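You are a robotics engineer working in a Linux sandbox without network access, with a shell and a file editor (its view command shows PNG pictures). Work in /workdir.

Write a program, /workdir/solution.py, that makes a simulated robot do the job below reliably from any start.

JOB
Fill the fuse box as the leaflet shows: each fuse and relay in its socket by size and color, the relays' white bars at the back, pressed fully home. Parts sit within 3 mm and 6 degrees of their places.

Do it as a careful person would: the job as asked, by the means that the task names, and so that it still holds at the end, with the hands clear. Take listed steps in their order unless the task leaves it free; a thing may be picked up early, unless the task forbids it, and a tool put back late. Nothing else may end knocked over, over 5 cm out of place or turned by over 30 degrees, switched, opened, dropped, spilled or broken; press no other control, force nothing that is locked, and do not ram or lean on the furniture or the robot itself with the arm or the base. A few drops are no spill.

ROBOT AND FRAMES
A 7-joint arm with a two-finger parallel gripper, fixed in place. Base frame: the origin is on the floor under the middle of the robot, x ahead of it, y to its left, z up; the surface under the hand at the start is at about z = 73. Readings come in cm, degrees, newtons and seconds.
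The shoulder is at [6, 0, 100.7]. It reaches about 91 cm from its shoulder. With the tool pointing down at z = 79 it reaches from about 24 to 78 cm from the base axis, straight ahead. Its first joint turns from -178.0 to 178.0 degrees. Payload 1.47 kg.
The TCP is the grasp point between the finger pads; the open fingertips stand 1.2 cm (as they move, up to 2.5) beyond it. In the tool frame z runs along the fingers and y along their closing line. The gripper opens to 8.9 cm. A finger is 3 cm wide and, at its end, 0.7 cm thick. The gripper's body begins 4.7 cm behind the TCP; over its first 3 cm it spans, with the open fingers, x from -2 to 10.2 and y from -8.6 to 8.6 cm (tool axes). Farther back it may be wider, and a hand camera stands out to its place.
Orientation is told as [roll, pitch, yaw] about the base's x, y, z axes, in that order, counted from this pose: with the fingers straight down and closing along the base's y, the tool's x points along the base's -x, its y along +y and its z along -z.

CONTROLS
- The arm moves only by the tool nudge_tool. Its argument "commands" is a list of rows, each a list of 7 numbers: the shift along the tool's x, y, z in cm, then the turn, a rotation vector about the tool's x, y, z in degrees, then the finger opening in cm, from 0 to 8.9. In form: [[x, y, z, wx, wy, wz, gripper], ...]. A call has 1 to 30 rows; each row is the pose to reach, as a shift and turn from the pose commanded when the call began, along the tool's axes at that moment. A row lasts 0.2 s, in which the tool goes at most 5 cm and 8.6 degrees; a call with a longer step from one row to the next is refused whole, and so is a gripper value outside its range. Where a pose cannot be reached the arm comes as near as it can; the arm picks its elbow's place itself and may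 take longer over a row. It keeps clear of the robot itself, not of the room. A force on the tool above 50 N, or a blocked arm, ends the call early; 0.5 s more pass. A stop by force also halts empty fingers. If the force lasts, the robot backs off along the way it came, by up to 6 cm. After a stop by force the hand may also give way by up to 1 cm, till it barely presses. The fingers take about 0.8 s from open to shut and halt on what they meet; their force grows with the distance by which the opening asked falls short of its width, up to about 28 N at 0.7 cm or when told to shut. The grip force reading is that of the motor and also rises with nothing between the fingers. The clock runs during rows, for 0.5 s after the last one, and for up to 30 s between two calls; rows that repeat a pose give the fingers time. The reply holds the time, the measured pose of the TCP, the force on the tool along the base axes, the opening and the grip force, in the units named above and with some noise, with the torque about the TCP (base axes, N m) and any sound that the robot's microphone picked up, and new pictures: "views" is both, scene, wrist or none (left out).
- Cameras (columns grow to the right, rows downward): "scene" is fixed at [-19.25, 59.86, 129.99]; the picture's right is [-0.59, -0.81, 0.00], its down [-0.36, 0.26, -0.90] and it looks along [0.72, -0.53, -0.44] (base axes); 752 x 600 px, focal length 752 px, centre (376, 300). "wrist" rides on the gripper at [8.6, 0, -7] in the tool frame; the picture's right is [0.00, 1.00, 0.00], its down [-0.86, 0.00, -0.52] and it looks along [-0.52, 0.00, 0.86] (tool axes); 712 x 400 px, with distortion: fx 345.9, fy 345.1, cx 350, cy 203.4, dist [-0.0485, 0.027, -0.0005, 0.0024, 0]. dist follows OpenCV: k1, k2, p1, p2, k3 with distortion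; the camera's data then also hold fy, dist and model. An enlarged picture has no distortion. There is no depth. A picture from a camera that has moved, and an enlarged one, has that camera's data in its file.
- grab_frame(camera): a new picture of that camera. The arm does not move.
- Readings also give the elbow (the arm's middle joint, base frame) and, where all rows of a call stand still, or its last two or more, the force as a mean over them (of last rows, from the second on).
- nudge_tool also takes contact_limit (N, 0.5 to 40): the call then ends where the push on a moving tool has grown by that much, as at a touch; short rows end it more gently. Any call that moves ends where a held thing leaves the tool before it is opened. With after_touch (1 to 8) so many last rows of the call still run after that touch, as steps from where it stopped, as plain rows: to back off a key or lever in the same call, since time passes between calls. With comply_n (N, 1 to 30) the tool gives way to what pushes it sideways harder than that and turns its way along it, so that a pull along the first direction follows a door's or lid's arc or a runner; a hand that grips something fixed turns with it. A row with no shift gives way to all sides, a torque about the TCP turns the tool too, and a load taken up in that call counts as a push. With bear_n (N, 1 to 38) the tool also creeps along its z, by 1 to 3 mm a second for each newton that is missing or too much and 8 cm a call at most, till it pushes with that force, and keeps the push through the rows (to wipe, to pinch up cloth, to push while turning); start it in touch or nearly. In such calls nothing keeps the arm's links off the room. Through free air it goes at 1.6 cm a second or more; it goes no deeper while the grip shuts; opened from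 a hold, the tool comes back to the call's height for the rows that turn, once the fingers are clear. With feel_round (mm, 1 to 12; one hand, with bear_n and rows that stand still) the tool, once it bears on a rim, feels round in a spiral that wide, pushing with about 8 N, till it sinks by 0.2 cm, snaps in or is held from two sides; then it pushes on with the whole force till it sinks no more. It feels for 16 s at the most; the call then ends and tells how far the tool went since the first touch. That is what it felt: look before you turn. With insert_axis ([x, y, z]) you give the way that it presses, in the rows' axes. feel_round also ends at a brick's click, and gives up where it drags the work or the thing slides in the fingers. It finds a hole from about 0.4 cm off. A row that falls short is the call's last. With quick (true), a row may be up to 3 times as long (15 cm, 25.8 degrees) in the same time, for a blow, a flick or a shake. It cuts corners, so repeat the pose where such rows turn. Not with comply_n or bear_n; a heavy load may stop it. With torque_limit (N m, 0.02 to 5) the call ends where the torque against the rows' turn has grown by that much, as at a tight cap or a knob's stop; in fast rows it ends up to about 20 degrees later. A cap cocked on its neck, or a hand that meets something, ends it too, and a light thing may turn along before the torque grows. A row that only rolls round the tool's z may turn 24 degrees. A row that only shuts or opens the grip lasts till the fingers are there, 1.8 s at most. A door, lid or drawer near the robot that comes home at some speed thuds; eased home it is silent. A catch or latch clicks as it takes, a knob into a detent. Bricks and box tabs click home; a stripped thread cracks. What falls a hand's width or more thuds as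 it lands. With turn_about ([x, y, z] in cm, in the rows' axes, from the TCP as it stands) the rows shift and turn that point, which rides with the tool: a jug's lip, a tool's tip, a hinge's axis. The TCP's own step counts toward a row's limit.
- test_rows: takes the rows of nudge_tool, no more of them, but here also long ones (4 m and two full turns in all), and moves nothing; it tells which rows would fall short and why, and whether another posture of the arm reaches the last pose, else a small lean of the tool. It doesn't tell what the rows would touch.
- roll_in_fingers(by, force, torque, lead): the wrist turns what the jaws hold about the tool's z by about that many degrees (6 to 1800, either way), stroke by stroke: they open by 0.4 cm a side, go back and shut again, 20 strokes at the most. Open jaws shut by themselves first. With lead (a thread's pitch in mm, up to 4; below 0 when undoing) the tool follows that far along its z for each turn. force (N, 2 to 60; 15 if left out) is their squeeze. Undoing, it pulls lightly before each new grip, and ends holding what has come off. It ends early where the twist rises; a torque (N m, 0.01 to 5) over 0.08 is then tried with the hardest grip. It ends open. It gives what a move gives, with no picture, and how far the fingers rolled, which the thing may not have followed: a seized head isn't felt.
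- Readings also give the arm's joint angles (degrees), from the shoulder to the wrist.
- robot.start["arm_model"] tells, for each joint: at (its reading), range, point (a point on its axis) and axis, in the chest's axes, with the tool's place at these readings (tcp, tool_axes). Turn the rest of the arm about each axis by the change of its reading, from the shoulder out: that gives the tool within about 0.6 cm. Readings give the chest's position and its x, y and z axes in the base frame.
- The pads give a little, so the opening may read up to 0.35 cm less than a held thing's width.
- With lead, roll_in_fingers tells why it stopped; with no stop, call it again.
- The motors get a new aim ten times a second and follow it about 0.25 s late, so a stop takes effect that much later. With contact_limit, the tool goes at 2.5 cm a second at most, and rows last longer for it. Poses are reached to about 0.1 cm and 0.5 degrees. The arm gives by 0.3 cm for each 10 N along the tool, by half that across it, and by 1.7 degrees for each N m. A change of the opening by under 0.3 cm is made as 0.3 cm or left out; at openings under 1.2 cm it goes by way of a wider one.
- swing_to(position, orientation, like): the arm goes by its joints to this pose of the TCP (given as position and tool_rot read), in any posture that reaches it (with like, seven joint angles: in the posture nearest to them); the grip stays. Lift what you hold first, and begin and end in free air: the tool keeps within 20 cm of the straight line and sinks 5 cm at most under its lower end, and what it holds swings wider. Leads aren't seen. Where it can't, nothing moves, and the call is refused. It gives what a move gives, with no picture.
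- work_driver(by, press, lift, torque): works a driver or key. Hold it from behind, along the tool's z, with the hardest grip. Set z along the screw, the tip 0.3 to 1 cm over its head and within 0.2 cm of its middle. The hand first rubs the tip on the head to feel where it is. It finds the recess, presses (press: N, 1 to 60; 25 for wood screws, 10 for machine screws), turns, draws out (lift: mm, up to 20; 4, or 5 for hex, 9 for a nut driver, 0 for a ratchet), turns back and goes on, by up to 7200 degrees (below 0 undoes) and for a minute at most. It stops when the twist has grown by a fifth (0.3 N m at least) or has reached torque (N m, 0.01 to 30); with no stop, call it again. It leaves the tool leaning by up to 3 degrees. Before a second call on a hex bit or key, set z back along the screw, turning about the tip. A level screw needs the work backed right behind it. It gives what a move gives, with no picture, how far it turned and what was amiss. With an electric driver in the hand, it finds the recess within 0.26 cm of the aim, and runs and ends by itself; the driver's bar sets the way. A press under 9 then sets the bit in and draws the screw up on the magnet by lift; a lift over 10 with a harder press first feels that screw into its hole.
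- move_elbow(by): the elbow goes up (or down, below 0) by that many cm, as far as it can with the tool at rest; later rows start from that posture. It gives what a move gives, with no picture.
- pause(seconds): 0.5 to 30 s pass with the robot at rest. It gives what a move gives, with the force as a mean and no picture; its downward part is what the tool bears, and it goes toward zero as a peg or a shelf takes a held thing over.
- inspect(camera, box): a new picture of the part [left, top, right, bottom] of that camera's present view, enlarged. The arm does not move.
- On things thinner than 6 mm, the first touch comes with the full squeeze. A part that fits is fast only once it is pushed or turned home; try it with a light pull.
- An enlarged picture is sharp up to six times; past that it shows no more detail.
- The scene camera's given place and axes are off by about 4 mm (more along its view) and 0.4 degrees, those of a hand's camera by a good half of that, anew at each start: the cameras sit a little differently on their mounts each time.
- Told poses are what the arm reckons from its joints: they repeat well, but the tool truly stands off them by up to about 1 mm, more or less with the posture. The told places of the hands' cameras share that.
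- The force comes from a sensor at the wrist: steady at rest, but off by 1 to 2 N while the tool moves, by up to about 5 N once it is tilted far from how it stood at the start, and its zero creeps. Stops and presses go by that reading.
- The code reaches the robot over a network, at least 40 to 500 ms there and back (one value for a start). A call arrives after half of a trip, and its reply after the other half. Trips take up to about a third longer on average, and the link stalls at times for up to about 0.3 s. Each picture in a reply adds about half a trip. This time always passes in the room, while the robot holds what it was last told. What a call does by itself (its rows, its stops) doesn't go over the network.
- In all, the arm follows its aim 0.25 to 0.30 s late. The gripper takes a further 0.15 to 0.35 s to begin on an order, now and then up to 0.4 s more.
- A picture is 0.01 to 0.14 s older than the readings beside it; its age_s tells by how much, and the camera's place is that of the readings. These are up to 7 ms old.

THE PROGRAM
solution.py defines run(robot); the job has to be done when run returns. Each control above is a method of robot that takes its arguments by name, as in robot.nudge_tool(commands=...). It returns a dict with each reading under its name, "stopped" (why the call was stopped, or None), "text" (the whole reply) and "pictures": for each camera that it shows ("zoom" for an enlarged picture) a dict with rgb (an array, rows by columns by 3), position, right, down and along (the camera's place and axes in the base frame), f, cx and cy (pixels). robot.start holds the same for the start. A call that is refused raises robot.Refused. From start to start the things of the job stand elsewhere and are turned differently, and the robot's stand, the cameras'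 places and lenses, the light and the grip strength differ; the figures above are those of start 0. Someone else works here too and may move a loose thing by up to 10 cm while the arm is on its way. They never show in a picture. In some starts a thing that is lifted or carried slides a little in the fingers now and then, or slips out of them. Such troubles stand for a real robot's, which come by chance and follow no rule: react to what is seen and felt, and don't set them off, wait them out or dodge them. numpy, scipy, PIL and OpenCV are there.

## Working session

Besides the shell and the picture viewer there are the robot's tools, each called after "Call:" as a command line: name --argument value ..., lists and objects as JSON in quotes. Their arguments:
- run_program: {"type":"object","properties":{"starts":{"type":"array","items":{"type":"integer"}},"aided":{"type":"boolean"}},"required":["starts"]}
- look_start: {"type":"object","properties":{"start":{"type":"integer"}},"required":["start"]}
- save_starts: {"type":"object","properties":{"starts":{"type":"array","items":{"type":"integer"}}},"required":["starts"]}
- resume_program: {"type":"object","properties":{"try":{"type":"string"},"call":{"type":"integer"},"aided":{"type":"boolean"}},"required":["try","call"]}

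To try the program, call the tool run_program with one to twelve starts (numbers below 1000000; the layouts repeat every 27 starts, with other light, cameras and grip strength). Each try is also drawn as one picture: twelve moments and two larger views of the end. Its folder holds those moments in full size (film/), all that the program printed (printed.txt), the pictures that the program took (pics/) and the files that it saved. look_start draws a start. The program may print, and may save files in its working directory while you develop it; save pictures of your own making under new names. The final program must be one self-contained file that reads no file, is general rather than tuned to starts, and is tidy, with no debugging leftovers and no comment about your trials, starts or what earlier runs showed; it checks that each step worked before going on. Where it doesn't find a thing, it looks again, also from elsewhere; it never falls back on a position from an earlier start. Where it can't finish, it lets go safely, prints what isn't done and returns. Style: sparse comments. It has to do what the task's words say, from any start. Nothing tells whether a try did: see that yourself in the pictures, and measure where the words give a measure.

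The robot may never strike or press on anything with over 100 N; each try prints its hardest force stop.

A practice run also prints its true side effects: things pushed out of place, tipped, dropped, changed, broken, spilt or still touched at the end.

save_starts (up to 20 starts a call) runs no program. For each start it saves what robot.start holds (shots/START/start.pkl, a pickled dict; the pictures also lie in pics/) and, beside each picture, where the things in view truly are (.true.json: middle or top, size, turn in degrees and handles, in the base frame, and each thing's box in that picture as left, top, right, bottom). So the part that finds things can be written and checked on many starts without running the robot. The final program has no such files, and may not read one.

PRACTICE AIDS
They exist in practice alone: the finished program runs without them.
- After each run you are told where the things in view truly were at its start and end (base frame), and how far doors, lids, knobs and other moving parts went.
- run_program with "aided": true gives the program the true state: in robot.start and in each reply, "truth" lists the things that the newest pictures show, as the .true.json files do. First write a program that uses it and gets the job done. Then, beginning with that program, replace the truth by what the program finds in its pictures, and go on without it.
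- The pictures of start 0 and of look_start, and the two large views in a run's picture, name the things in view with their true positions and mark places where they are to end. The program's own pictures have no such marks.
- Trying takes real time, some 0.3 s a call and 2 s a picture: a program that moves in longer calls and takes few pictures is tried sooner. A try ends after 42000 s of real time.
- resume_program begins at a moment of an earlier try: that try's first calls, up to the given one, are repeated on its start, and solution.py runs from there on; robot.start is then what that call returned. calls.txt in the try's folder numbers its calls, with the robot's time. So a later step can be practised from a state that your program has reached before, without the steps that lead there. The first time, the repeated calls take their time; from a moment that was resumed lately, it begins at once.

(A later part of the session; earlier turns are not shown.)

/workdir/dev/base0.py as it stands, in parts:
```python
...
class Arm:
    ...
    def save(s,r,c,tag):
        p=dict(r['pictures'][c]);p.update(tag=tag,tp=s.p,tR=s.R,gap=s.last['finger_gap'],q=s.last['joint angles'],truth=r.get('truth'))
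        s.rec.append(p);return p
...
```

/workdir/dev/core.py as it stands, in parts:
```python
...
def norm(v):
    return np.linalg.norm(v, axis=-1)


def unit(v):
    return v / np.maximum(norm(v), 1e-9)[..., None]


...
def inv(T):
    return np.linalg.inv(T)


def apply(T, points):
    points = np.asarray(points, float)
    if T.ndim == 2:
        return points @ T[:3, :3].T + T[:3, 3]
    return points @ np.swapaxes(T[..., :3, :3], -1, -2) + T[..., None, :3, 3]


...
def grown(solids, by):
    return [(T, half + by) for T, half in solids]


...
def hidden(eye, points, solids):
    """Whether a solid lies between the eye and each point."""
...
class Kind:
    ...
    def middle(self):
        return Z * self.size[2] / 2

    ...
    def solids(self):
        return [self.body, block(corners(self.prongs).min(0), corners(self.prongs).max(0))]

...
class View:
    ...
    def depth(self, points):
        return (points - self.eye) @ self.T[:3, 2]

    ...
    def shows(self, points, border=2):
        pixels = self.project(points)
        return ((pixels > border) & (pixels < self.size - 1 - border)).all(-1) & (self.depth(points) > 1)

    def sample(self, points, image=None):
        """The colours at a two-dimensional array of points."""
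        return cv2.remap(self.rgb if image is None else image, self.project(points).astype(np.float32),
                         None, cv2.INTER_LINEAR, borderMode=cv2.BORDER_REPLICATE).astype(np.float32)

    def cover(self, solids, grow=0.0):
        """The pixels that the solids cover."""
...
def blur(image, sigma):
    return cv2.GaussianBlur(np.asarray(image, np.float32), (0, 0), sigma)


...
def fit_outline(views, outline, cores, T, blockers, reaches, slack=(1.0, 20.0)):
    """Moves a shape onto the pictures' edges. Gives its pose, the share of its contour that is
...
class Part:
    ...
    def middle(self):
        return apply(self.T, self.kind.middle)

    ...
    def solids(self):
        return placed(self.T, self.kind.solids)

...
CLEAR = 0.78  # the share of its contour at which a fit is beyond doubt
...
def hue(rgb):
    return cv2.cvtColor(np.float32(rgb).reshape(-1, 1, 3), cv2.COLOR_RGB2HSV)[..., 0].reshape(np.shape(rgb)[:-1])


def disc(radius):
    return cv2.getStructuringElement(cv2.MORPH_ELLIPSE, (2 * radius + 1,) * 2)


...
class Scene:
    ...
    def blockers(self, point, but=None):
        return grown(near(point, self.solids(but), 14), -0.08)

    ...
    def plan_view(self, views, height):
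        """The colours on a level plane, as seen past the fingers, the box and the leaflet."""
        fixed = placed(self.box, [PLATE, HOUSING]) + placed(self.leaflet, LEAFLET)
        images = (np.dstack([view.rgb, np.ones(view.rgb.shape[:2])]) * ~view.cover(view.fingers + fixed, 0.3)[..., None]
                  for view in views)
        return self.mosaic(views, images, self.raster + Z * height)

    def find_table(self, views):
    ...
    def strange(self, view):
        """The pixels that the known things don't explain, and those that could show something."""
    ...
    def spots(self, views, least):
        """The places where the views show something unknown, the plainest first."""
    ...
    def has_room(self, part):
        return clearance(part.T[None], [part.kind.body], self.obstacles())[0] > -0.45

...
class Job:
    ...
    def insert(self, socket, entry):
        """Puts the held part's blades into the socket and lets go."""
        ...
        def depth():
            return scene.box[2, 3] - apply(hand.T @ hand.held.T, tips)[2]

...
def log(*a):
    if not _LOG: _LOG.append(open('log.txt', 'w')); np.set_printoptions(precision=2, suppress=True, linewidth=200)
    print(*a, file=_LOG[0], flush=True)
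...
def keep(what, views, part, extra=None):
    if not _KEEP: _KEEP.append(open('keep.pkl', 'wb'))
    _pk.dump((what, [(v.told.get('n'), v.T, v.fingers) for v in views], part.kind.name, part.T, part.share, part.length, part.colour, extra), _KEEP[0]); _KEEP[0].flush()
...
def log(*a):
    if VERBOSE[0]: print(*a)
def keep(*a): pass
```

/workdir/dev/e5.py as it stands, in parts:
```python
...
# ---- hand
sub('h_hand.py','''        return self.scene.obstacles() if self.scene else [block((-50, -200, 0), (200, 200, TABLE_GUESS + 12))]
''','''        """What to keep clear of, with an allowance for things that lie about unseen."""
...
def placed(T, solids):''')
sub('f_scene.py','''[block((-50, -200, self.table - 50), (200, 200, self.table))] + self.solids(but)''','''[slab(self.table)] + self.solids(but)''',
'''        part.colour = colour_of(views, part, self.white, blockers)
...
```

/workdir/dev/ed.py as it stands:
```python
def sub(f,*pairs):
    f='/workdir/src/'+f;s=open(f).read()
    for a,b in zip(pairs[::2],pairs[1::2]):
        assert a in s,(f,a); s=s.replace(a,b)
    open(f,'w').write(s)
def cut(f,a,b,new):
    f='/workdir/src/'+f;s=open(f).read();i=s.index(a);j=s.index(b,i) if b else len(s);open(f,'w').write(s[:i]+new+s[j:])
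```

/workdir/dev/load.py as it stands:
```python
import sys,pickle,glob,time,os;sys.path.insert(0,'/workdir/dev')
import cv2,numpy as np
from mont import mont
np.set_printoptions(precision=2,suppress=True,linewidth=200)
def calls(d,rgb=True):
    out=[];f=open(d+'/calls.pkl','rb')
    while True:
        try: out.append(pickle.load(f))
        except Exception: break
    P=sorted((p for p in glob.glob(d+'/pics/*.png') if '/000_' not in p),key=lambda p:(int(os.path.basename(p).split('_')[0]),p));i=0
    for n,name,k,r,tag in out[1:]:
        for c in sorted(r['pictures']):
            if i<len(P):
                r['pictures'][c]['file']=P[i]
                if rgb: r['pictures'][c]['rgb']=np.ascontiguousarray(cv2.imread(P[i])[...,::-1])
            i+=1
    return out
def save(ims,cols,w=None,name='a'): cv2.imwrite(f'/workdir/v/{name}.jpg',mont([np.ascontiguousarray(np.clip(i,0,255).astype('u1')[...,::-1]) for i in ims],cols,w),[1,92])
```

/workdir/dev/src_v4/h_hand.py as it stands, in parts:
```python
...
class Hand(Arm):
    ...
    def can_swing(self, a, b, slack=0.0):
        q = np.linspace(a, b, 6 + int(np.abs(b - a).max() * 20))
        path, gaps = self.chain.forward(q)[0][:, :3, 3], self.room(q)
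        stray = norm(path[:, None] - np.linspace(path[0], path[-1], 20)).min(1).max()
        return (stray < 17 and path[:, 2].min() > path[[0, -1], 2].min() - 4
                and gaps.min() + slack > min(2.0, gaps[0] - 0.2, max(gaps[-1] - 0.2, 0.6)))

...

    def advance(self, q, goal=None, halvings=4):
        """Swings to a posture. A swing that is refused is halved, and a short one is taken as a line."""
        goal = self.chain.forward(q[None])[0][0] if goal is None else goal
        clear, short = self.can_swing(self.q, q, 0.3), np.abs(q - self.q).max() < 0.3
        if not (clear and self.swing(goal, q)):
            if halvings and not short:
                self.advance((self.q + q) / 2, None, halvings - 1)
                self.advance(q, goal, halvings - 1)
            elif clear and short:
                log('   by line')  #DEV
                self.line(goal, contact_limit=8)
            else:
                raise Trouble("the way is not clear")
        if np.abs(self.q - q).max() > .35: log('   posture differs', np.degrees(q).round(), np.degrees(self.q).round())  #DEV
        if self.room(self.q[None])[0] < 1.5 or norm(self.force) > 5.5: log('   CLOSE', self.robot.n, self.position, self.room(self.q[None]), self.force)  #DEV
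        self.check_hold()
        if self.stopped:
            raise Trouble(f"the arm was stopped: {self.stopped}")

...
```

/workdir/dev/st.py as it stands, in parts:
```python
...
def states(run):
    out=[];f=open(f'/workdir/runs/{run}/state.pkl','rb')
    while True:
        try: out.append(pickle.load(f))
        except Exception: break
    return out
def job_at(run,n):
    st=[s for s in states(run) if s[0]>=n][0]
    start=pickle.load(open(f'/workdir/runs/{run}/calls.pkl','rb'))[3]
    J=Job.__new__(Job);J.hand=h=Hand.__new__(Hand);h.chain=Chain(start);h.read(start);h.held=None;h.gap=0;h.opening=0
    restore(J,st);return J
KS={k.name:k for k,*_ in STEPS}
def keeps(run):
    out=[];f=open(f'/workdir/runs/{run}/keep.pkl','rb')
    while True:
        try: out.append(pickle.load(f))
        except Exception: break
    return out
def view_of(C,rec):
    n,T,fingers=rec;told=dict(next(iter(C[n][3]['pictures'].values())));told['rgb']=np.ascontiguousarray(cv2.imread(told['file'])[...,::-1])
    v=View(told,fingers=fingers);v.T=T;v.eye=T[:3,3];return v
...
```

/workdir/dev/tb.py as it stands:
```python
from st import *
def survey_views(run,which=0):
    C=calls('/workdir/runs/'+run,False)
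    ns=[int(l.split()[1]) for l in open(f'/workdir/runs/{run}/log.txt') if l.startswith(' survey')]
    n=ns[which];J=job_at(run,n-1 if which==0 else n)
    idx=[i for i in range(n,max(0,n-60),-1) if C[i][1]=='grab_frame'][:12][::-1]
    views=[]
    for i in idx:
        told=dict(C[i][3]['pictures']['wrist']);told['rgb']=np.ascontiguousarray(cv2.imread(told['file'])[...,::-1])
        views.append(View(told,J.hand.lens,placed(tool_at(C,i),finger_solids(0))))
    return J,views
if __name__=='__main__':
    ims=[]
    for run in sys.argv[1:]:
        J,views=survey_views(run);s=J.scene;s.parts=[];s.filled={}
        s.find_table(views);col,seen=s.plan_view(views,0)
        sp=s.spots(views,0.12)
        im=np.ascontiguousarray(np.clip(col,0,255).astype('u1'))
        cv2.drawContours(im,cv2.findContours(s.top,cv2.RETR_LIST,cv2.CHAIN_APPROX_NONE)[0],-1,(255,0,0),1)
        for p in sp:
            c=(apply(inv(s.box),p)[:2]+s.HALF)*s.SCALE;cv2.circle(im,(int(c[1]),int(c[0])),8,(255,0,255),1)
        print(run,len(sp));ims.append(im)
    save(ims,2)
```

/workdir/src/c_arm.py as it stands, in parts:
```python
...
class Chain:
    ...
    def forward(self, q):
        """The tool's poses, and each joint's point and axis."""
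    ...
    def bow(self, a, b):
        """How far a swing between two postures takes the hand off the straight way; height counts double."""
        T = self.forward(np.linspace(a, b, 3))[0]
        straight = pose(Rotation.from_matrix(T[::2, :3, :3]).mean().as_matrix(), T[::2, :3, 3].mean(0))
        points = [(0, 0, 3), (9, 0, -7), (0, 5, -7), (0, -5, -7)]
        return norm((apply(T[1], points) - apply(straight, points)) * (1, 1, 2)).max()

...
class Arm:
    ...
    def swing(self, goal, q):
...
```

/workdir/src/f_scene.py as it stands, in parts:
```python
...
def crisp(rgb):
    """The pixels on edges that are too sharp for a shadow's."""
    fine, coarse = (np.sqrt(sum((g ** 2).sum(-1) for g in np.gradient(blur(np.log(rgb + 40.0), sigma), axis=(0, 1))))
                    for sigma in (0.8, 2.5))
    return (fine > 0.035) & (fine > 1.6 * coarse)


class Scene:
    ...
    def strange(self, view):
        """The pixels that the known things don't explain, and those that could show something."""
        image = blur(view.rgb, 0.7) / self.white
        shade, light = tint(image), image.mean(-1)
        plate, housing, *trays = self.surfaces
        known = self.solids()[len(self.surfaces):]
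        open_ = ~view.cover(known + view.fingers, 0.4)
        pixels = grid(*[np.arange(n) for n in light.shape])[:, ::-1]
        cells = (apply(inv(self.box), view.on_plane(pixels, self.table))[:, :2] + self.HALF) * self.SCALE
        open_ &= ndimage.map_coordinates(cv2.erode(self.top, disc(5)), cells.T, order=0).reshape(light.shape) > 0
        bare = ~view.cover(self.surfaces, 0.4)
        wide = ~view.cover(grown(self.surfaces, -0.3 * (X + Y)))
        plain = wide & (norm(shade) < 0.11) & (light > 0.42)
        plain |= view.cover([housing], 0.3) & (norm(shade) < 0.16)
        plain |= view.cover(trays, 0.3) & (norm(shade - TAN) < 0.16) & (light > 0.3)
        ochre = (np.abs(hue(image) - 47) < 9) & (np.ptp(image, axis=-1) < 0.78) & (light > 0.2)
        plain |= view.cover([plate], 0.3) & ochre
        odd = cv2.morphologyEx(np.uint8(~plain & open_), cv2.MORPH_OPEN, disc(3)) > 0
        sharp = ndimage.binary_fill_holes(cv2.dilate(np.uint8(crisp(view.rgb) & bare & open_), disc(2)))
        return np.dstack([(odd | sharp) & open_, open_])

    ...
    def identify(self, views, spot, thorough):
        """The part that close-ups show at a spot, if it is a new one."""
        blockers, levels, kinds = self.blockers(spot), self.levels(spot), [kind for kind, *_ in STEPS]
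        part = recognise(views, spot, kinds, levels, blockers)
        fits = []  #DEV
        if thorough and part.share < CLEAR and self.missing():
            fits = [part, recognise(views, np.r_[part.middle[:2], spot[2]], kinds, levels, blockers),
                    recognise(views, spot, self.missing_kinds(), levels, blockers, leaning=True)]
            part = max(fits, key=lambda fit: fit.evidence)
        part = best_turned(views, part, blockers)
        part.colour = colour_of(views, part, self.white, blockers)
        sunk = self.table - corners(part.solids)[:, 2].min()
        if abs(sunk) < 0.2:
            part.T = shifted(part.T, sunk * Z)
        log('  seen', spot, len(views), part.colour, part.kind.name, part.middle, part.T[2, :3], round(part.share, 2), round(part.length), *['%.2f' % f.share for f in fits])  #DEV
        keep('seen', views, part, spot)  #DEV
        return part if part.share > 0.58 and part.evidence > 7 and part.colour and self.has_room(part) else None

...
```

```bash
cd /workdir/dev; head -29 /tmp/l.txt | cut -c1-140; python - <<'E'
from tb import *
J,views=survey_views('028_start114');s=J.scene;s.parts=[];s.filled={}
s.find_table(views);col,seen=s.plan_view(views,0);print(s.white)
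sp=s.spots(views,0.12)
im=np.ascontiguousarray(np.clip(col,0,255).astype('u1'))
cv2.drawContours(im,cv2.findContours(s.top,cv2.RETR_LIST,cv2.CHAIN_APPROX_NONE)[0],-1,(255,0,0),1)
for p in sp:
    c=(apply(inv(s.box),p)[:2]+s.HALF)*s.SCALE;cv2.circle(im,(int(c[1]),int(c[0])),8,(255,0,255),1)
ims=[im,np.dstack([s.odd*400]*3)]
for v in views[5:7]:
    o=s.strange(v);ims+=[v.rgb,np.where(o[...,:1],(255,0,255),v.rgb)]
save(ims,2)
E
```

```text
sight 0.5195683 [58.92 5.2 77.23]
sight 0.51668185 [58.86 5.22 77.23]
leaflet 1.3864615910655287 [75.97 9.69 73. ] -15.929563813431644
box [59.46 5. 77.21] -0.049505662211159054 [ 0.04 -0.33 -0.03 0.18 0.13 0.22]
 survey 69 0 0 33 [array([ 58.44, -23.41]), array([58.29, 33.5 ])]
 seen [45.73 35.76 73.78] 3 red cartridge fuse [45.43 35.66 73.63] [-0. 1. -0.] 0.95 34
 seen [40.48 29.52 73.78] 3 blue maxi fuse [40.3 29.82 73.44] [-0.01 -1. 0.01] 0.93 47
 seen [58.49 39.25 75.58] 3 pink cartridge fuse [58.47 39.3 75.85] [ 0. -0.01 1. ] 0.96 24
 seen [58.48 33.5 75.58] 3 grey large relay [58.47 33.5 76.09] [0.01 0.01 1. ] 0.92 48
 seen [64.48 33.5 75.58] 3 black small relay [64.06 33.51 76.07] [0.01 0. 1. ] 0.95 31
 seen [64.23 28. 75.58] 3 black large relay [64.05 27.72 76.05] [0.01 0.01 1. ] 0.96 48
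 seen [58.47 21. 73.78] 3 green cartridge fuse [58.22 21.45 73.63] [-0. 1. 0.] 0.93 31
 seen [39.72 20.52 73.78] 3 black small relay [39.41 20.44 73.75] [ 0. -1. -0.] 0.93 47
 seen [21.97 18.78 73.78] 3 black large relay [18.7 16.94 74.25] [-1. -0. -0.09] 0.56 31 0.36 0.55 0.34
 seen [52.69 -9.99 73.78] 3 yellow maxi fuse [52.65 -8.67 73.93] [ 0. 1. -0.01] 0.92 45
 seen [ 46.69 -19.24 73.78] 2 orange maxi fuse [ 46.52 -19.12 73.43] [0. 1. 0.01] 0.92 31
 seen [ 59.94 -10.5 73.78] 3 yellow maxi fuse [ 60.17 -10.92 73.44] [ 0. -1. -0.01] 0.93 44
 seen [ 58.43 -23.5 75.58] 3 green maxi fuse [ 58.46 -23.49 75.86] [-0. 0. 1.] 0.95 31
 seen [ 63.93 -29.75 75.58] 3 pink cartridge fuse [ 63.97 -29.5 75.83] [0. 0. 1.] 0.94 24
 posture differs [-51. -1. 0. 138. 41. 26. 15.] [-31. -1. -20. 138. 41. 26. 15.]
 seen [ 44.18 -30.74 73.78] 2 orange maxi fuse [ 44.19 -31.06 73.43] [-0. 1. 0.] 0.94 31
 seen [ 53.92 -38.99 73.78] 3 grey large relay [ 54.77 -39.32 74.38] [-1. -0. -0.] 0.78 54
 seen [ 44.67 -38.99 73.78] 3 black large relay [ 44.56 -39.04 74.38] [-1. -0. -0.] 0.94 53
 seen [ 72.17 -35.76 73.78] 3 blue small relay [ 72.06 -35.7 73.76] [-0. -1. -0.01] 0.93 46
 seen [ 77.69 -19.27 73.78] 3 blue small relay [ 77.91 -19.02 73.77] [ 0. -1. -0.01] 0.91 48
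 seen [70.74 43.99 73.78] 3 green cartridge fuse [70.79 44.26 73.63] [-0. 1. -0.] 0.94 34
 seen [ 49.44 -19.49 73.78] 3 orange maxi fuse [ 46.52 -19.15 73.44] [-0.01 1. -0. ] 0.95 40 0.41 0.95 0.43
 seen [80.48 28.48 73.78] 3 grey large relay [82.55 25.8 74.42] [-1. -0. -0.03] 0.59 13 0.41 0.58 0.43
 seen [48.46 8.51 73.78] 3 grey large relay [51.29 8.51 78.52] [-1. -0.01 -0.09] 0.59 44 0.73 0.59 0.47
[198.08 162.54 142.2 ]
```

View /workdir/v/a.jpg

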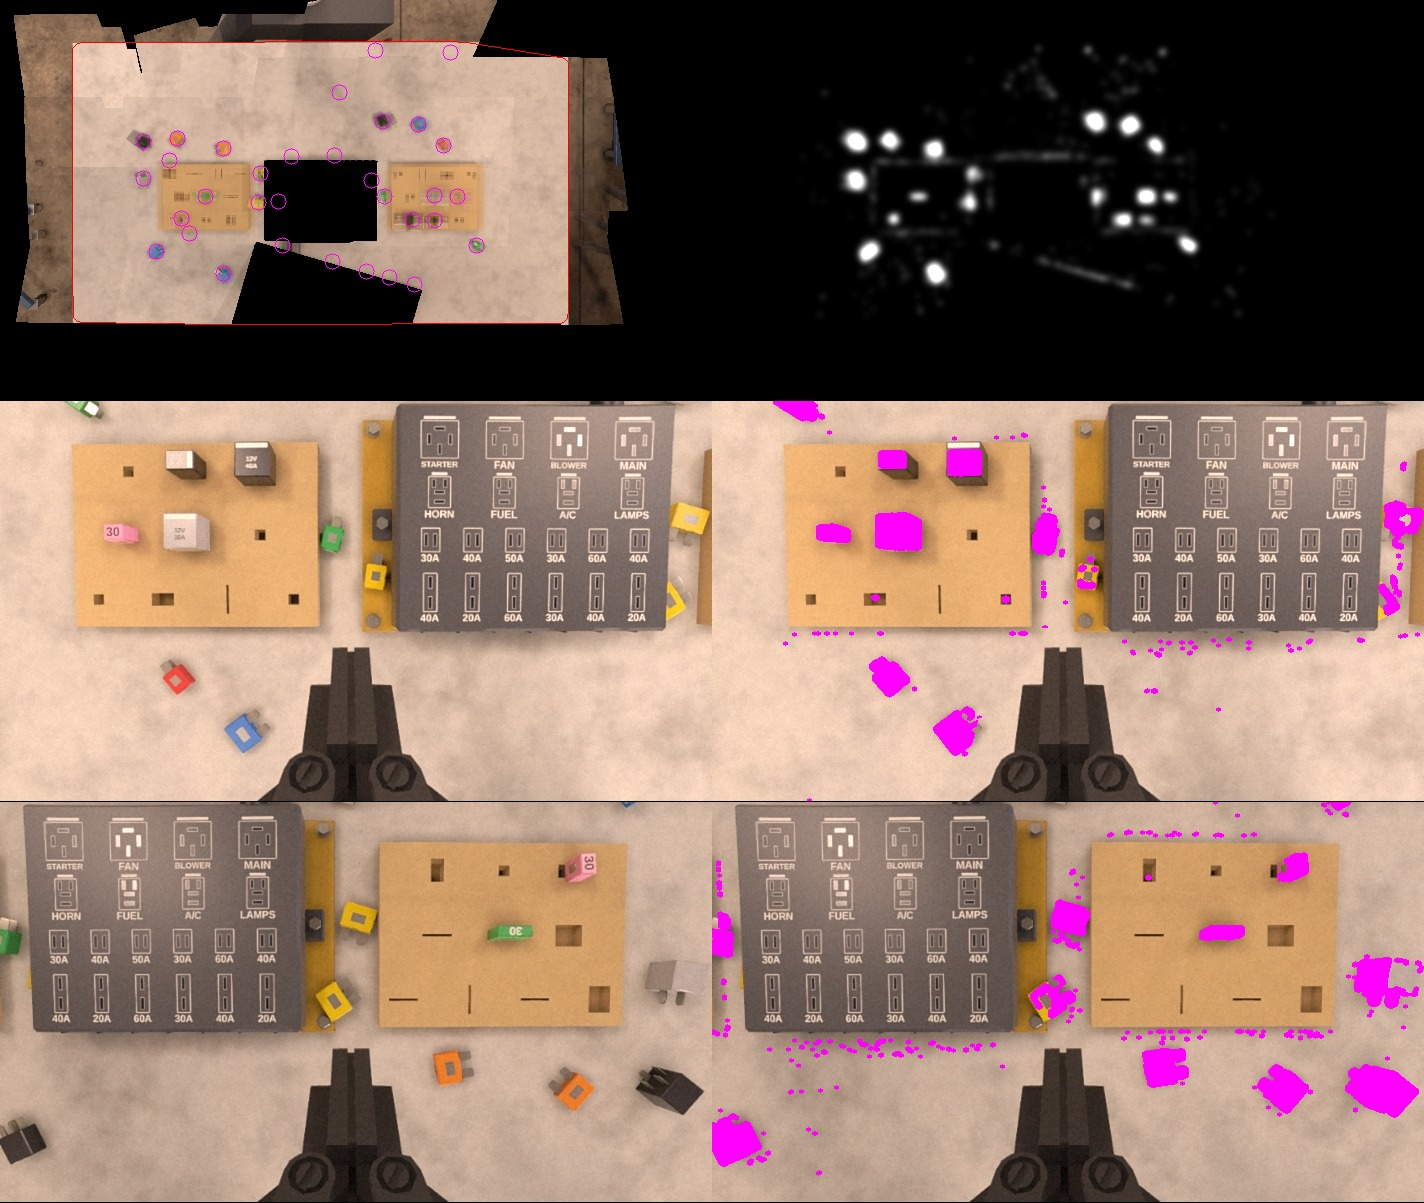

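```bash
cd /workdir/dev; for n in 118 198 600 631 641; do sed -n "$((n-5)),$((n))p" /tmp/l.txt | grep -v settle | cut -c1-130; echo; done; python - <<'E'
from st import *
run='028_start114';C=calls('/workdir/runs/'+run,False)
K=[k for k in keeps(run) if k[0]=='seen']
n=K[1][1][0][0];print(C[n][3].keys());print(str(C[n][3].get('truth'))[:700])
print([ (os.path.basename(d),len([k for k in keeps(os.path.basename(d)) if k[0]=='seen'])) for d in sorted(glob.glob('/workdir/runs/*')) if os.path.exists(d+'/keep.pkl') and len(glob.glob(d+'/pics/*.png'))>100])
E
```

```text
 seen [68.99 41.99 73.78] 3 green cartridge fuse [70.78 44.28 73.64] [-0. -1. -0.01] 0.95 32 0.51 0.95 0.52
 seen [53.72 20.76 73.78] 3 yellow cartridge fuse [54.81 17.67 74.13] [ 0.01 1. -0. ] 0.91 28 0.46 0.91 0.54
SOCKET large relay 2 (grey) call 652 time (1594, 629, 217)
 pick 652 grey large relay [51.42 7.85 78.3 ] cost 10.9 width 2.8 open 4.0 skew 0 lean 49 -> 45
 hover [ 0.03 -0.01 0.09] 1.1 0.36 16.4
TROUBLE 657 the part is no longer where it was 

 press 869 [0.11 0. 0.52] [-3.3 0.7 13.3] None
 press 870 [0.15 0.02 0.39] [-3. 0.1 22. ] None
 press 871 [ 0.08 0.02 -0. ] [-0.5 0.2 1.2] snap LIMIT 50
SOCKET small relay 1 (blue) call 872 time (1960, 713, 321)
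 pick 872 blue small relay [ 77.91 -19.02 73.77] cost 3.3 width 2.3 open 3.5 skew 0 lean 9 -> 10
TROUBLE 872 no clear way leads there 

SOCKET maxi fuse 5 (orange) call 1932 time (3860, 1217, 321)
 pick 1932 orange maxi fuse [ 46.52 -19.12 73.43] cost 3.1 width 2.9 open 4.1 skew 0 lean 0 -> 0
 hover [-0. -0.02 -0.05] 0.7 0.97 15.0
 gap 0.0 [ 0.6 -0.4 1. ]
TROUBLE 1942 the fingers did not close on the part 

SOCKET maxi fuse 6 (yellow) call 2034 time (4008, 1249, 321)
 pick 2034 yellow maxi fuse [ 60.17 -10.92 73.44] cost 8.7 width 3.4 open 5.2 skew 15 lean 1 -> 0
 hover [-0. -0.01 -0.02] 0.8 0.94 15.2
 gap 2.36 [ 1. -0.5 1.4]
TROUBLE 2043 the fingers did not close on the part 

SOCKET maxi fuse 6 (yellow) call 2103 time (4096, 1273, 321)
 pick 2103 yellow maxi fuse [ 59.25 -10.88 73.44] cost 5.5 width 3.4 open 4.6 skew 0 lean 0 -> 0
 hover [-0.02 -0.02 -0.04] 0.3 0.93 13.2
 gap 2.23 [ 0.2 -0.3 4. ]
TROUBLE 2110 the fingers did not close on the part 

dict_keys(['stopped', 'text', '3.74 times; it has an f, cx and cy of its own', 'truth', 'pictures'])
[{'name': 'black large relay', 'centre': [44.9, -38.6, 74.4], 'size': [2.8, 2.8, 3.7], 'yaw': 51.0, 'tilt': 90, 'foot_top_z': [73.0, 75.8]}, {'name': 'grey large relay', 'centre': [58.5, 33.5, 75.5], 'size': [2.8, 2.8, 3.7], 'yaw': -180.0, 'tilt': 0, 'foot_top_z': [73.7, 77.4]}, {'name': 'black large relay', 'centre': [64.1, 27.7, 75.5], 'size': [2.8, 2.8, 3.7], 'yaw': -180.0, 'tilt': 0, 'foot_top_z': [73.7, 77.4]}, {'name': 'blue small relay', 'centre': [77.5, -19.3, 73.8], 'size': [2.3, 1.6, 3.7], 'yaw': 126.0, 'tilt': 90, 'foot_top_z': [73.0, 74.5]}, {'name': 'black small relay', 'centre': [40.0, 20.7, 73.8], 'size': [2.3, 1.6, 3.7], 'yaw': -66.0, 'tilt': 90, 'foot_top_z': [73.0, 74.5]}, 
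[('017_start11', 31), ('017_start17', 29), ('017_start24', 28), ('017_start25', 28), ('017_start7', 30), ('017_start8', 30), ('025_start27', 34), ('025_start29', 29), ('025_start30', 29), ('025_start31', 32), ('025_start32', 30), ('025_start34', 26), ('025_start37', 27), ('025_start45', 36), ('026_start38', 39), ('026_start39', 27), ('026_start41', 31), ('026_start43', 33), ('026_start46', 31), ('026_start51', 34), ('026_start52', 76), ('028_start114', 110), ('028_start116', 29), ('028_start117', 28), ('028_start125', 30), ('028_start132', 35)]
```

```bash
cd /workdir/dev; sed -n '601,606p' /tmp/l.txt | cut -c1-130; cat > ph.py <<'E'
from st import *
from multiprocessing import Pool
orig=core.match_edges
def null_edges(view, points, stretches, reach):
    sight = unit(points - view.eye)
    across = np.cross(sight, stretches)
    length, across = norm(across), unit(across)
    step = max(0.7 * np.median(view.depth(points)) / view.f[0], 0.012)
    steps = np.arange(-np.ceil(reach / step) - 3, np.ceil(reach / step) + 4) * step
    line = points[:, None] + steps[:, None] * across[:, None]
    S=np.log(np.array([view.sample(line + t * stretches[:, None]) for t in np.linspace(-0.4, 0.4, 5)])+40)
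    slope = norm(ndimage.gaussian_filter1d(np.tensordot(np.array([1,-2,2,-2,1])/8,S,1), 1.2, axis=1, order=1, mode="nearest"))
    a, b, c = slope[:, :-2], slope[:, 1:-1], slope[:, 2:]
    offsets = steps[1:-1] + step * np.clip(0.5 * (a - c) / np.minimum(a - 2 * b + c, -1e-9), -1, 1)
    strength = b ** 2 / (b ** 2 + 0.013 ** 2) * ((b >= a) & (b >= c))
    best = np.arange(len(points)), (strength * np.exp(-(offsets / reach) ** 2)).argmax(1)
    return across, offsets[best], strength[best], length
def grain(v):
    g=np.log(v.rgb[::1,::1]+40.);return np.median(norm(g[:,2:]+g[:,:-2]-2*g[:,1:-1]))
def f(run):
    C=calls('/workdir/runs/'+run,False);out=[];ST=states(run)
    for i,k in enumerate(keeps(run)):
        if k[0]!='seen': continue
        n=k[1][0][0]
        try: J=job_at(run,min(n,ST[-1][0]));views=[view_of(C,r) for r in k[1]]
        except Exception: continue
        s=J.scene;p=Part(KS[k[2]],*k[3:7]);s.parts=[]
        tr=C[n][3].get('truth') or []
        true=any(t['name'].endswith(k[2]) and norm(apply(p.T,Z*(p.kind.size[2]-p.kind.pin)/2)-t['centre'])<0.7 for t in tr)
        core.match_edges=null_edges
        null=fit_outline(views,p.kind.outline,p.kind.cores,p.T,s.blockers(p.middle),(0.06,),(1e-3,1e-2))[1]
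        core.match_edges=orig
        out.append(dict(run=run,i=i,n=n,true=true,ntr=len(tr),name=f'{p.colour} {k[2]}',share=p.share,length=p.length,ev=p.evidence,null=null,off=norm((p.middle-k[7])[:2]),room=s.has_room(p),colour=p.colour,mid=p.middle,grain=grain(views[0])))
    return out
if __name__=='__main__':
    runs=[os.path.basename(d) for d in sorted(glob.glob('/workdir/runs/*')) if os.path.exists(d+'/keep.pkl') and len(glob.glob(d+'/pics/*.png'))>100]
    with Pool(2) as P: R=sum(P.map(f,runs),[])
    pickle.dump(R,open('/tmp/ph.pkl','wb'))
    print({r['ntr'] for r in R})
    print({run[4:]:(round(np.median([r['grain'] for r in R if r['run']==run]),3).item(),round(np.median([r['null'] for r in R if r['run']==run]),2).item()) for run in runs})
    for r in sorted(R,key=lambda r:(r['true'],r['share'])):
        if r['share']>0.55 and r['colour'] and r['ev']>6 and r['share']<0.85 and (not r['true'] or r['share']<0.83):
            print(r['run'],r['n'],r['true'],r['name'],r['mid'].round(1),'sh %.2f len %.0f null %.2f off %.1f'%(r['share'],r['length'],r['null'],r['off']),'room' if r['room'] else '')
    print('true off',np.percentile([r['off'] for r in R if r['true']],[50,90,95,99,100]))
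E
timeout 570 python ph.py
```

```text
 posture differs [ 20. -1. -0. 129. -97. 23. 99.] [ -5. -1. 25. 129. -97. 23. 100.]
leaflet 1.3908043157492864 [76.5 9.57 72.98] -15.979069475642811
 survey 1991 1 1 13 [array([58.43, 33.5 ]), array([ 58.48, -23.46])]
 seen [ 44.69 -10.49 73.78] 3 orange maxi fuse [ 44.62 -10.45 73.44] [0.01 1. 0. ] 0.94 46
SOCKET maxi fuse 5 (orange) call 2000 time (3961, 1248, 321)
 pick 2000 orange maxi fuse [ 44.62 -10.45 73.44] cost 8.2 width 2.9 open 4.1 skew 0 lean 50 -> 40
{16}
{'start11': (0.017, 0.1), 'start17': (0.017, 0.18), 'start24': (0.014, 0.1), 'start25': (0.023, 0.2), 'start7': (0.019, 0.18), 'start8': (0.016, 0.1), 'start27': (0.017, 0.08), 'start29': (0.016, 0.15), 'start30': (0.009, 0.04), 'start31': (0.013, 0.05), 'start32': (0.01, 0.1), 'start34': (0.019, 0.16), 'start37': (0.012, 0.05), 'start45': (0.013, 0.14), 'start38': (0.012, 0.12), 'start39': (0.02, 0.15), 'start41': (0.011, 0.09), 'start43': (0.023, 0.15), 'start46': (0.016, 0.13), 'start51': (0.02, 0.09), 'start52': (0.014, 0.06), 'start114': (0.029, 0.17), 'start116': (0.014, 0.14), 'start117': (0.027, 0.13), 'start125': (0.011, 0.07), 'start132': (0.013, 0.1)}
028_start114 1138 False yellow cartridge fuse [54.6 21.  77.2] sh 0.56 len 34 null 0.19 off 0.7 room
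028_start114 120 False black large relay [18.7 16.9 74.2] sh 0.56 len 31 null 0.26 off 3.8 room
028_start114 1229 False yellow cartridge fuse [52.  -9.1 74. ] sh 0.56 len 29 null 0.15 off 2.1 
028_start114 719 False grey large relay [82.1 26.8 74.9] sh 0.57 len 39 null 0.15 off 2.0 
028_start114 221 False grey large relay [51.3  8.5 78.5] sh 0.59 len 44 null 0.24 off 2.8 room
026_start52 443 False grey large relay [81.7  7.9 74.1] sh 0.60 len 32 null 0.04 off 2.0 
028_start114 1265 False black large relay [70.7 -3.1 75.5] sh 0.60 len 38 null 0.22 off 1.2 
026_start52 422 False grey large relay [81.7 15.5 74.4] sh 0.61 len 34 null 0.04 off 2.2 
028_start114 1078 False grey large relay [51.3  1.4 78.6] sh 0.64 len 34 null 0.24 off 2.9 room
028_start114 515 False grey large relay [51.4  7.8 78.3] sh 0.65 len 37 null 0.18 off 3.0 room
028_start114 314 False yellow maxi fuse [77.1 10.2 75.1] sh 0.72 len 29 null 0.19 off 3.2 room
028_start114 426 False black large relay [51.1 12.5 74.4] sh 0.81 len 25 null 0.13 off 2.7 
028_start114 589 False yellow maxi fuse [50.2 -2.3 75.3] sh 0.82 len 20 null 0.14 off 1.8 
028_start114 1015 False yellow maxi fuse [50.2 -2.4 75.3] sh 0.83 len 20 null 0.19 off 1.8 
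028_start114 967 False yellow maxi fuse [50.3  9.5 75.3] sh 0.84 len 20 null 0.19 off 1.8 
017_start8 140 True black large relay [75.1 22.4 74.4] sh 0.65 len 55 null 0.10 off 0.5 room
028_start116 120 True black large relay [75.1 22.5 74.4] sh 0.66 len 54 null 0.17 off 0.4 room
028_start114 156 True grey large relay [ 54.8 -39.3  74.4] sh 0.78 len 54 null 0.12 off 0.9 room
025_start37 104 True green cartridge fuse [63.4 17.8 75.8] sh 0.78 len 17 null 0.04 off 0.2 room
025_start30 176 True grey large relay [ 53.6 -47.4  74.4] sh 0.79 len 54 null 0.03 off 1.2 room
026_start51 314 True grey large relay [44.5  8.6 74.5] sh 0.79 len 57 null 0.07 off 0.1 room
026_start52 525 True grey large relay [ 58.  -36.2  74.4] sh 0.80 len 43 null 0.08 off 2.6 room
025_start37 179 True grey large relay [ 47.3 -47.7  74.4] sh 0.80 len 58 null 0.04 off 1.3 room
028_start114 444 True grey large relay [ 54.8 -39.3  74.4] sh 0.81 len 56 null 0.14 off 1.1 room
028_start114 729 True grey large relay [ 54.8 -39.3  74.4] sh 0.81 len 56 null 0.14 off 1.4 room
026_start52 364 True grey large relay [ 58.  -36.2  74.4] sh 0.81 len 53 null 0.06 off 1.9 room
026_start51 210 True grey large relay [ 74.1 -46.5  74.4] sh 0.82 len 53 null 0.07 off 1.3 room
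026_start39 165 True grey large relay [ 53.6 -43.3  74.4] sh 0.82 len 55 null 0.15 off 1.4 room
026_start51 138 True black large relay [79.1 25.9 74.4] sh 0.83 len 63 null 0.13 off 0.9 room
026_start52 347 True grey large relay [ 58.  -36.2  74.4] sh 0.83 len 31 null 0.06 off 1.9 room
026_start39 282 True grey large relay [ 33.4 -31.7  74.4] sh 0.83 len 57 null 0.11 off 0.0 room
017_start8 210 True grey large relay [ 61.8 -43.2  74.4] sh 0.83 len 56 null 0.08 off 1.2 room
true off [0.18 0.53 1.15 2.91 4.21]
```

```bash
cd /workdir/dev; cat > pl.py <<'E'
from tb import *
from multiprocessing import Pool
RUNS=[os.path.basename(d) for d in sorted(glob.glob('/workdir/runs/*')) if os.path.exists(d+'/keep.pkl') and len(glob.glob(d+'/pics/*.png'))>100]
def f(run):
    J,views=survey_views(run);s=J.scene;A=[];B=[]
    for v in views:
        image=blur(v.rgb,0.7)/s.white;plate,housing,*trays=s.surfaces
        others=v.cover(s.solids()[1:]+v.fingers,0.3)
        m=v.cover([plate],-0.1)&~others
        if m.sum()<300: continue
        ochre=m&(np.abs(hue(image)-47)<9)
        ref=np.median(image[m][:,1])
        o=cv2.erode(np.float32(image[...,1]*m),disc(3))
        A.append((ref,o.max(),o.max()/ref,cv2.erode(np.float32(np.ptp(image,axis=-1)*m),disc(3)).max()))
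        for p in s.parts:
            if p.colour=='yellow' and p.middle[2]<74.5 and v.shows(p.middle,20) and not hidden(v.eye,p.middle[None]+Z*.6,s.surfaces+grown(v.fingers,.5))[0]:
                k=v.cover(p.solids[:1],-0.1)&(np.abs(hue(image)-50)<12)&(np.ptp(image,axis=-1)>.3)
                if k.sum()>30: B.append((np.median(image[k][:,1]),np.median(image[k][:,1])/ref,np.median(np.ptp(image[k],axis=-1))))
    return run,s.white.round(),np.median(A,0),np.max(A,0),(np.median(B,0),np.min(B,0)) if B else ''
if __name__=='__main__':
    with Pool(2) as P:
        for r in P.imap(f,RUNS): print(*r[:4],*r[4])
E
timeout 570 python pl.py
```

```text
017_start11 [149. 145. 145.] [0.68 0.7  1.1  0.6 ] [0.77 0.85 1.18 0.69] [0.98 1.62 0.77] [0.82 1.29 0.61]
017_start17 [199. 185. 176.] [0.66 0.69 1.07 0.54] [0.78 0.85 1.23 0.73] [1.03 1.7  0.68] [0.99 1.42 0.35]
017_start24 [167. 162. 160.] [0.65 0.7  1.08 0.55] [0.86 0.91 1.18 0.71]
017_start25 [151. 182. 202.] [0.71 0.76 1.08 0.59] [0.79 0.84 1.19 0.7 ] [1.02 1.39 0.75] [1.01 1.29 0.53]
017_start7 [147. 142. 138.] [0.66 0.74 1.11 0.61] [0.71 0.77 1.2  0.68] [0.99 1.51 0.83] [0.88 1.39 0.66]
017_start8 [173. 162. 159.] [0.65 0.71 1.07 0.54] [0.88 0.94 1.41 0.8 ] [1.06 1.99 0.79] [1.01 1.25 0.39]
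025_start27 [153. 148. 148.] [0.65 0.7  1.07 0.59] [0.84 0.89 1.15 0.71] [1.02 1.8  0.86] [0.97 1.16 0.52]
025_start29 [160. 161. 165.] [0.66 0.73 1.05 0.57] [0.77 0.79 1.21 0.72] [1.01 1.81 0.79] [0.96 1.33 0.56]
025_start30 [151. 149. 150.] [0.55 0.67 1.05 0.52] [0.82 0.86 1.35 0.78]
025_start31 [170. 166. 169.] [0.68 0.8  1.13 0.61] [0.75 0.84 1.22 0.68] [0.98 1.37 0.72] [0.88 1.31 0.62]
025_start32 [174. 157. 144.] [0.71 0.77 1.07 0.63] [0.78 0.81 1.12 0.7 ] [1.05 1.56 0.86] [0.97 1.34 0.71]
025_start34 [169. 156. 145.] [0.65 0.73 1.08 0.6 ] [0.74 0.78 1.19 0.71] [1.   1.51 0.82] [0.96 1.37 0.66]
025_start37 [159. 150. 141.] [0.68 0.72 1.06 0.61] [0.82 0.88 1.19 0.7 ] [1.02 1.52 0.88] [0.92 1.4  0.49]
025_start45 [157. 149. 146.] [0.62 0.7  1.09 0.56] [0.78 0.84 1.21 0.77] [1.04 1.8  0.78] [0.85 1.33 0.54]
026_start38 [159. 155. 158.] [0.65 0.7  1.08 0.58] [0.71 0.79 1.2  0.68] [0.95 1.57 0.77] [0.87 1.33 0.59]
026_start39 [173. 163. 159.] [0.68 0.72 1.06 0.58] [0.75 0.78 1.18 0.71] [0.95 1.27 0.54] [0.93 1.27 0.36]
026_start41 [170. 167. 170.] [0.7  0.77 1.09 0.58] [0.78 0.84 1.2  0.69] [0.93 1.47 0.74] [0.81 1.34 0.56]
026_start43 [173. 162. 154.] [0.63 0.78 1.09 0.6 ] [0.76 0.81 1.26 0.74] [1.04 1.6  0.84] [1.02 1.43 0.82]
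026_start46 [172. 162. 157.] [0.69 0.74 1.1  0.61] [0.74 0.83 1.13 0.68] [1.03 1.51 0.77] [0.99 1.42 0.65]
026_start51 [185. 178. 175.] [0.69 0.74 1.07 0.58] [0.8  0.81 1.17 0.72]
026_start52 [162. 153. 145.] [0.69 0.76 1.09 0.64] [0.9  0.98 1.33 0.83] [1.13 1.35 0.73] [0.93 1.33 0.62]
028_start114 [198. 163. 142.] [0.68 0.72 1.07 0.6 ] [0.84 0.92 1.14 0.73] [1.03 1.48 0.82] [0.82 1.22 0.41]
028_start116 [182. 172. 166.] [0.65 0.72 1.06 0.55] [0.87 0.92 1.26 0.69] [1.03 1.88 0.86] [1.01 1.26 0.49]
028_start117 [180. 172. 170.] [0.66 0.73 1.06 0.59] [0.79 0.83 1.15 0.75] [0.99 1.53 0.77] [0.9  1.36 0.73]
028_start125 [157. 154. 152.] [0.67 0.75 1.07 0.59] [0.77 0.81 1.18 0.71] [1.05 1.71 0.82] [0.96 1.39 0.39]
028_start132 [163. 155. 150.] [0.72 0.74 1.06 0.61] [0.84 0.88 1.26 0.72]
```

```bash
cd /workdir/dev; cat > sp.py <<'E'
from tb import *
from multiprocessing import Pool
RUNS=[os.path.basename(d) for d in sorted(glob.glob('/workdir/runs/*')) if os.path.exists(d+'/keep.pkl') and len(glob.glob(d+'/pics/*.png'))>100]
def f(run):
    J,views=survey_views(run);s=J.scene;s.parts=[];s.filled={}
    n0=states(run)[0][0];P=[]
    for k in keeps(run):
        if k[0]=='seen' and k[1][0][0]<n0 and k[6]:
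            p=Part(KS[k[2]],*k[3:7])
            if p.share>0.63 and norm((p.middle-k[7])[:2])<2 and s.has_room(p) and all(norm(p.middle-o.middle)>1 for o in P): P.append(p)
    s.find_table(views);sp=np.array(s.spots(views,0.04))
    c=np.round((apply(inv(s.box),sp)[:,:2]+s.HALF)*s.SCALE).astype(int);val=s.odd[c[:,0],c[:,1]]
    D=norm((sp[:,None]-np.array([p.middle for p in P]))[...,:2])
    st=sorted((round(float(val[D[:,i]<2].max(initial=0)),2),p.colour[:3]+p.kind.name[:3]) for i,p in enumerate(P))
    fa=val[D.min(1)>2.6]
    return run[4:],len(P),*st[0],*st[1],'false',(fa>.12).sum(),(fa>.04).sum(),round(float(fa.max(initial=0)),2),'off %.1f'%D.min(0).max()
if __name__=='__main__':
    with Pool(2) as P:
        for r in P.imap(f,RUNS): print(*r)
E
python sp.py > /tmp/old.txt; cd ..; python - <<'E'
import sys;sys.path.insert(0,'dev')
from ed import *
sub('f_scene.py','''        ochre = (np.abs(hue(image) - 47) < 9) & (np.ptp(image, axis=-1) < 0.78) & (light > 0.2)
        plain |= view.cover([plate], 0.3) & ochre
''','''        ochre = view.cover([plate], 0.3) & (np.abs(hue(image) - 47) < 9) & (light > 0.2)
        rim = ochre & open_ & (norm(shade) > 0.45)
        if rim.any():  # a yellow part is lighter and more vivid than the plate
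            plain |= ochre & (image[..., 1] < 1.25 * np.median(image[rim, 1])) & (np.ptp(image, axis=-1) < 0.78)
''','''    """The pixels on edges that are too sharp for a shadow's."""''','''    """The pixels on edges that are too sharp for a shadow's and too long for grain."""''',
'''    return (fine > 0.035) & (fine > 1.6 * coarse)
''','''    sharp = (fine > 0.035) & (fine > 1.6 * coarse)
    return sharp & (blur(sharp, 2.5) > 0.11)
''',
'''        return part if part.share > 0.58 and part.evidence > 7 and part.colour and self.has_room(part) else None''',
'''        least = 0.58 if norm((part.middle - spot)[:2]) < 2 else CLEAR
        return part if part.share > least and part.evidence > 7 and part.colour and self.has_room(part) else None''')
cut('h_hand.py','    def advance(','            if halvings and not short','''    def advance(self, q, goal=None, halvings=5):
        """Swings to a posture. A swing that is refused is halved, and a short one is taken as a line.
        One that bows out is halved too, since the robot might pick another way than the checked one."""
        goal = self.chain.forward(q[None])[0][0] if goal is None else goal
        clear, short = self.can_swing(self.q, q, 0.3), np.abs(q - self.q).max() < 0.3
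        if not (clear and self.chain.bow(self.q, q) < 3 and self.swing(goal, q)):
''')
E
dev/build.sh; cd dev; python sp.py > /tmp/new.txt; paste -d'|' /tmp/old.txt <(cut -d' ' -f3- /tmp/new.txt)
```

```text
start11 20 0.14 yelcar 0.32 blalar false 3 7 0.44 off 1.7|0.32 blalar 0.38 yelcar false 2 6 0.44 off 0.7
start17 20 0.44 blasma 0.45 oramax false 6 17 0.22 off 1.2|0.44 blasma 0.45 oramax false 6 14 0.22 off 1.2
start24 20 0.47 yelmax 0.48 gremax false 4 15 0.3 off 1.3|0.47 yelmax 0.48 gremax false 4 13 0.3 off 1.3
start25 20 0.45 oramax 0.48 yelmax false 4 14 0.36 off 1.9|0.45 oramax 0.48 yelmax false 3 11 0.36 off 1.9
start7 20 0.48 blasma 0.5 gremax false 3 21 0.36 off 0.9|0.48 blasma 0.5 gremax false 2 15 0.36 off 0.8
start8 20 0.48 yelmax 0.51 gremax false 7 12 0.32 off 1.2|0.48 yelmax 0.51 gremax false 7 11 0.32 off 1.2
start27 20 0.46 blasma 0.5 gremax false 3 14 0.42 off 0.6|0.46 blasma 0.5 gremax false 2 13 0.42 off 0.5
start29 20 0.44 gremax 0.44 yelcar false 5 17 0.2 off 1.7|0.44 gremax 0.45 yelcar false 4 11 0.17 off 1.7
start30 20 0.48 yelmax 0.48 yelmax false 3 9 0.3 off 1.2|0.48 yelmax 0.48 yelmax false 3 10 0.3 off 1.2
start31 20 0.5 blalar 0.52 gremax false 1 8 0.3 off 1.7|0.5 blalar 0.52 gremax false 1 6 0.3 off 1.7
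start32 20 0.52 gremax 0.54 blasma false 7 17 0.31 off 0.9|0.52 gremax 0.54 blasma false 7 16 0.31 off 0.7
start34 20 0.45 blasma 0.5 oramax false 6 20 0.36 off 0.9|0.45 blasma 0.5 oramax false 4 16 0.36 off 0.9
start37 20 0.48 blasma 0.51 gremax false 1 7 0.12 off 1.3|0.48 blasma 0.51 gremax false 1 7 0.12 off 1.3
start45 20 0.36 blasma 0.5 oramax false 8 16 0.36 off 0.6|0.36 blasma 0.5 oramax false 8 15 0.36 off 0.6
start38 20 0.13 yelcar 0.36 blalar false 3 12 0.32 off 2.0|0.36 blalar 0.38 yelcar false 2 11 0.32 off 1.5
start39 20 0.49 gremax 0.49 yelmax false 3 25 0.17 off 1.4|0.49 gremax 0.49 yelmax false 2 17 0.15 off 1.4
start41 20 0.27 yelmax 0.46 oramax false 3 13 0.14 off 1.1|0.46 oramax 0.5 gremax false 2 11 0.14 off 0.9
start43 20 0.45 oramax 0.46 blasma false 11 36 0.34 off 1.6|0.45 oramax 0.46 blasma false 9 22 0.34 off 1.3
start46 20 0.46 blasma 0.51 gremax false 10 19 0.34 off 0.7|0.46 blasma 0.51 gremax false 9 15 0.34 off 0.7
start51 20 0.47 gremax 0.49 yelmax false 4 20 0.29 off 1.3|0.47 gremax 0.49 yelmax false 3 13 0.29 off 1.3
start52 19 0.48 oramax 0.49 gremax false 6 13 0.92 off 1.9|0.48 oramax 0.49 gremax false 6 14 0.92 off 1.9
start114 20 0.13 yelcar 0.44 blasma false 13 44 0.21 off 1.3|0.32 yelcar 0.44 blasma false 6 19 0.21 off 1.3
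start116 20 0.48 yelmax 0.51 gremax false 7 16 0.32 off 1.1|0.48 yelmax 0.51 gremax false 7 13 0.32 off 1.1
start117 20 0.49 yelmax 0.51 gremax false 7 24 0.29 off 0.6|0.49 yelmax 0.51 gremax false 4 15 0.14 off 1.2
start125 20 0.48 oramax 0.5 blasma false 3 7 0.22 off 0.8|0.48 oramax 0.5 blasma false 3 7 0.22 off 0.5
start132 20 0.48 yelmax 0.49 gremax false 4 18 0.31 off 1.5|0.48 yelmax 0.49 gremax false 4 19 0.31 off 1.5
```

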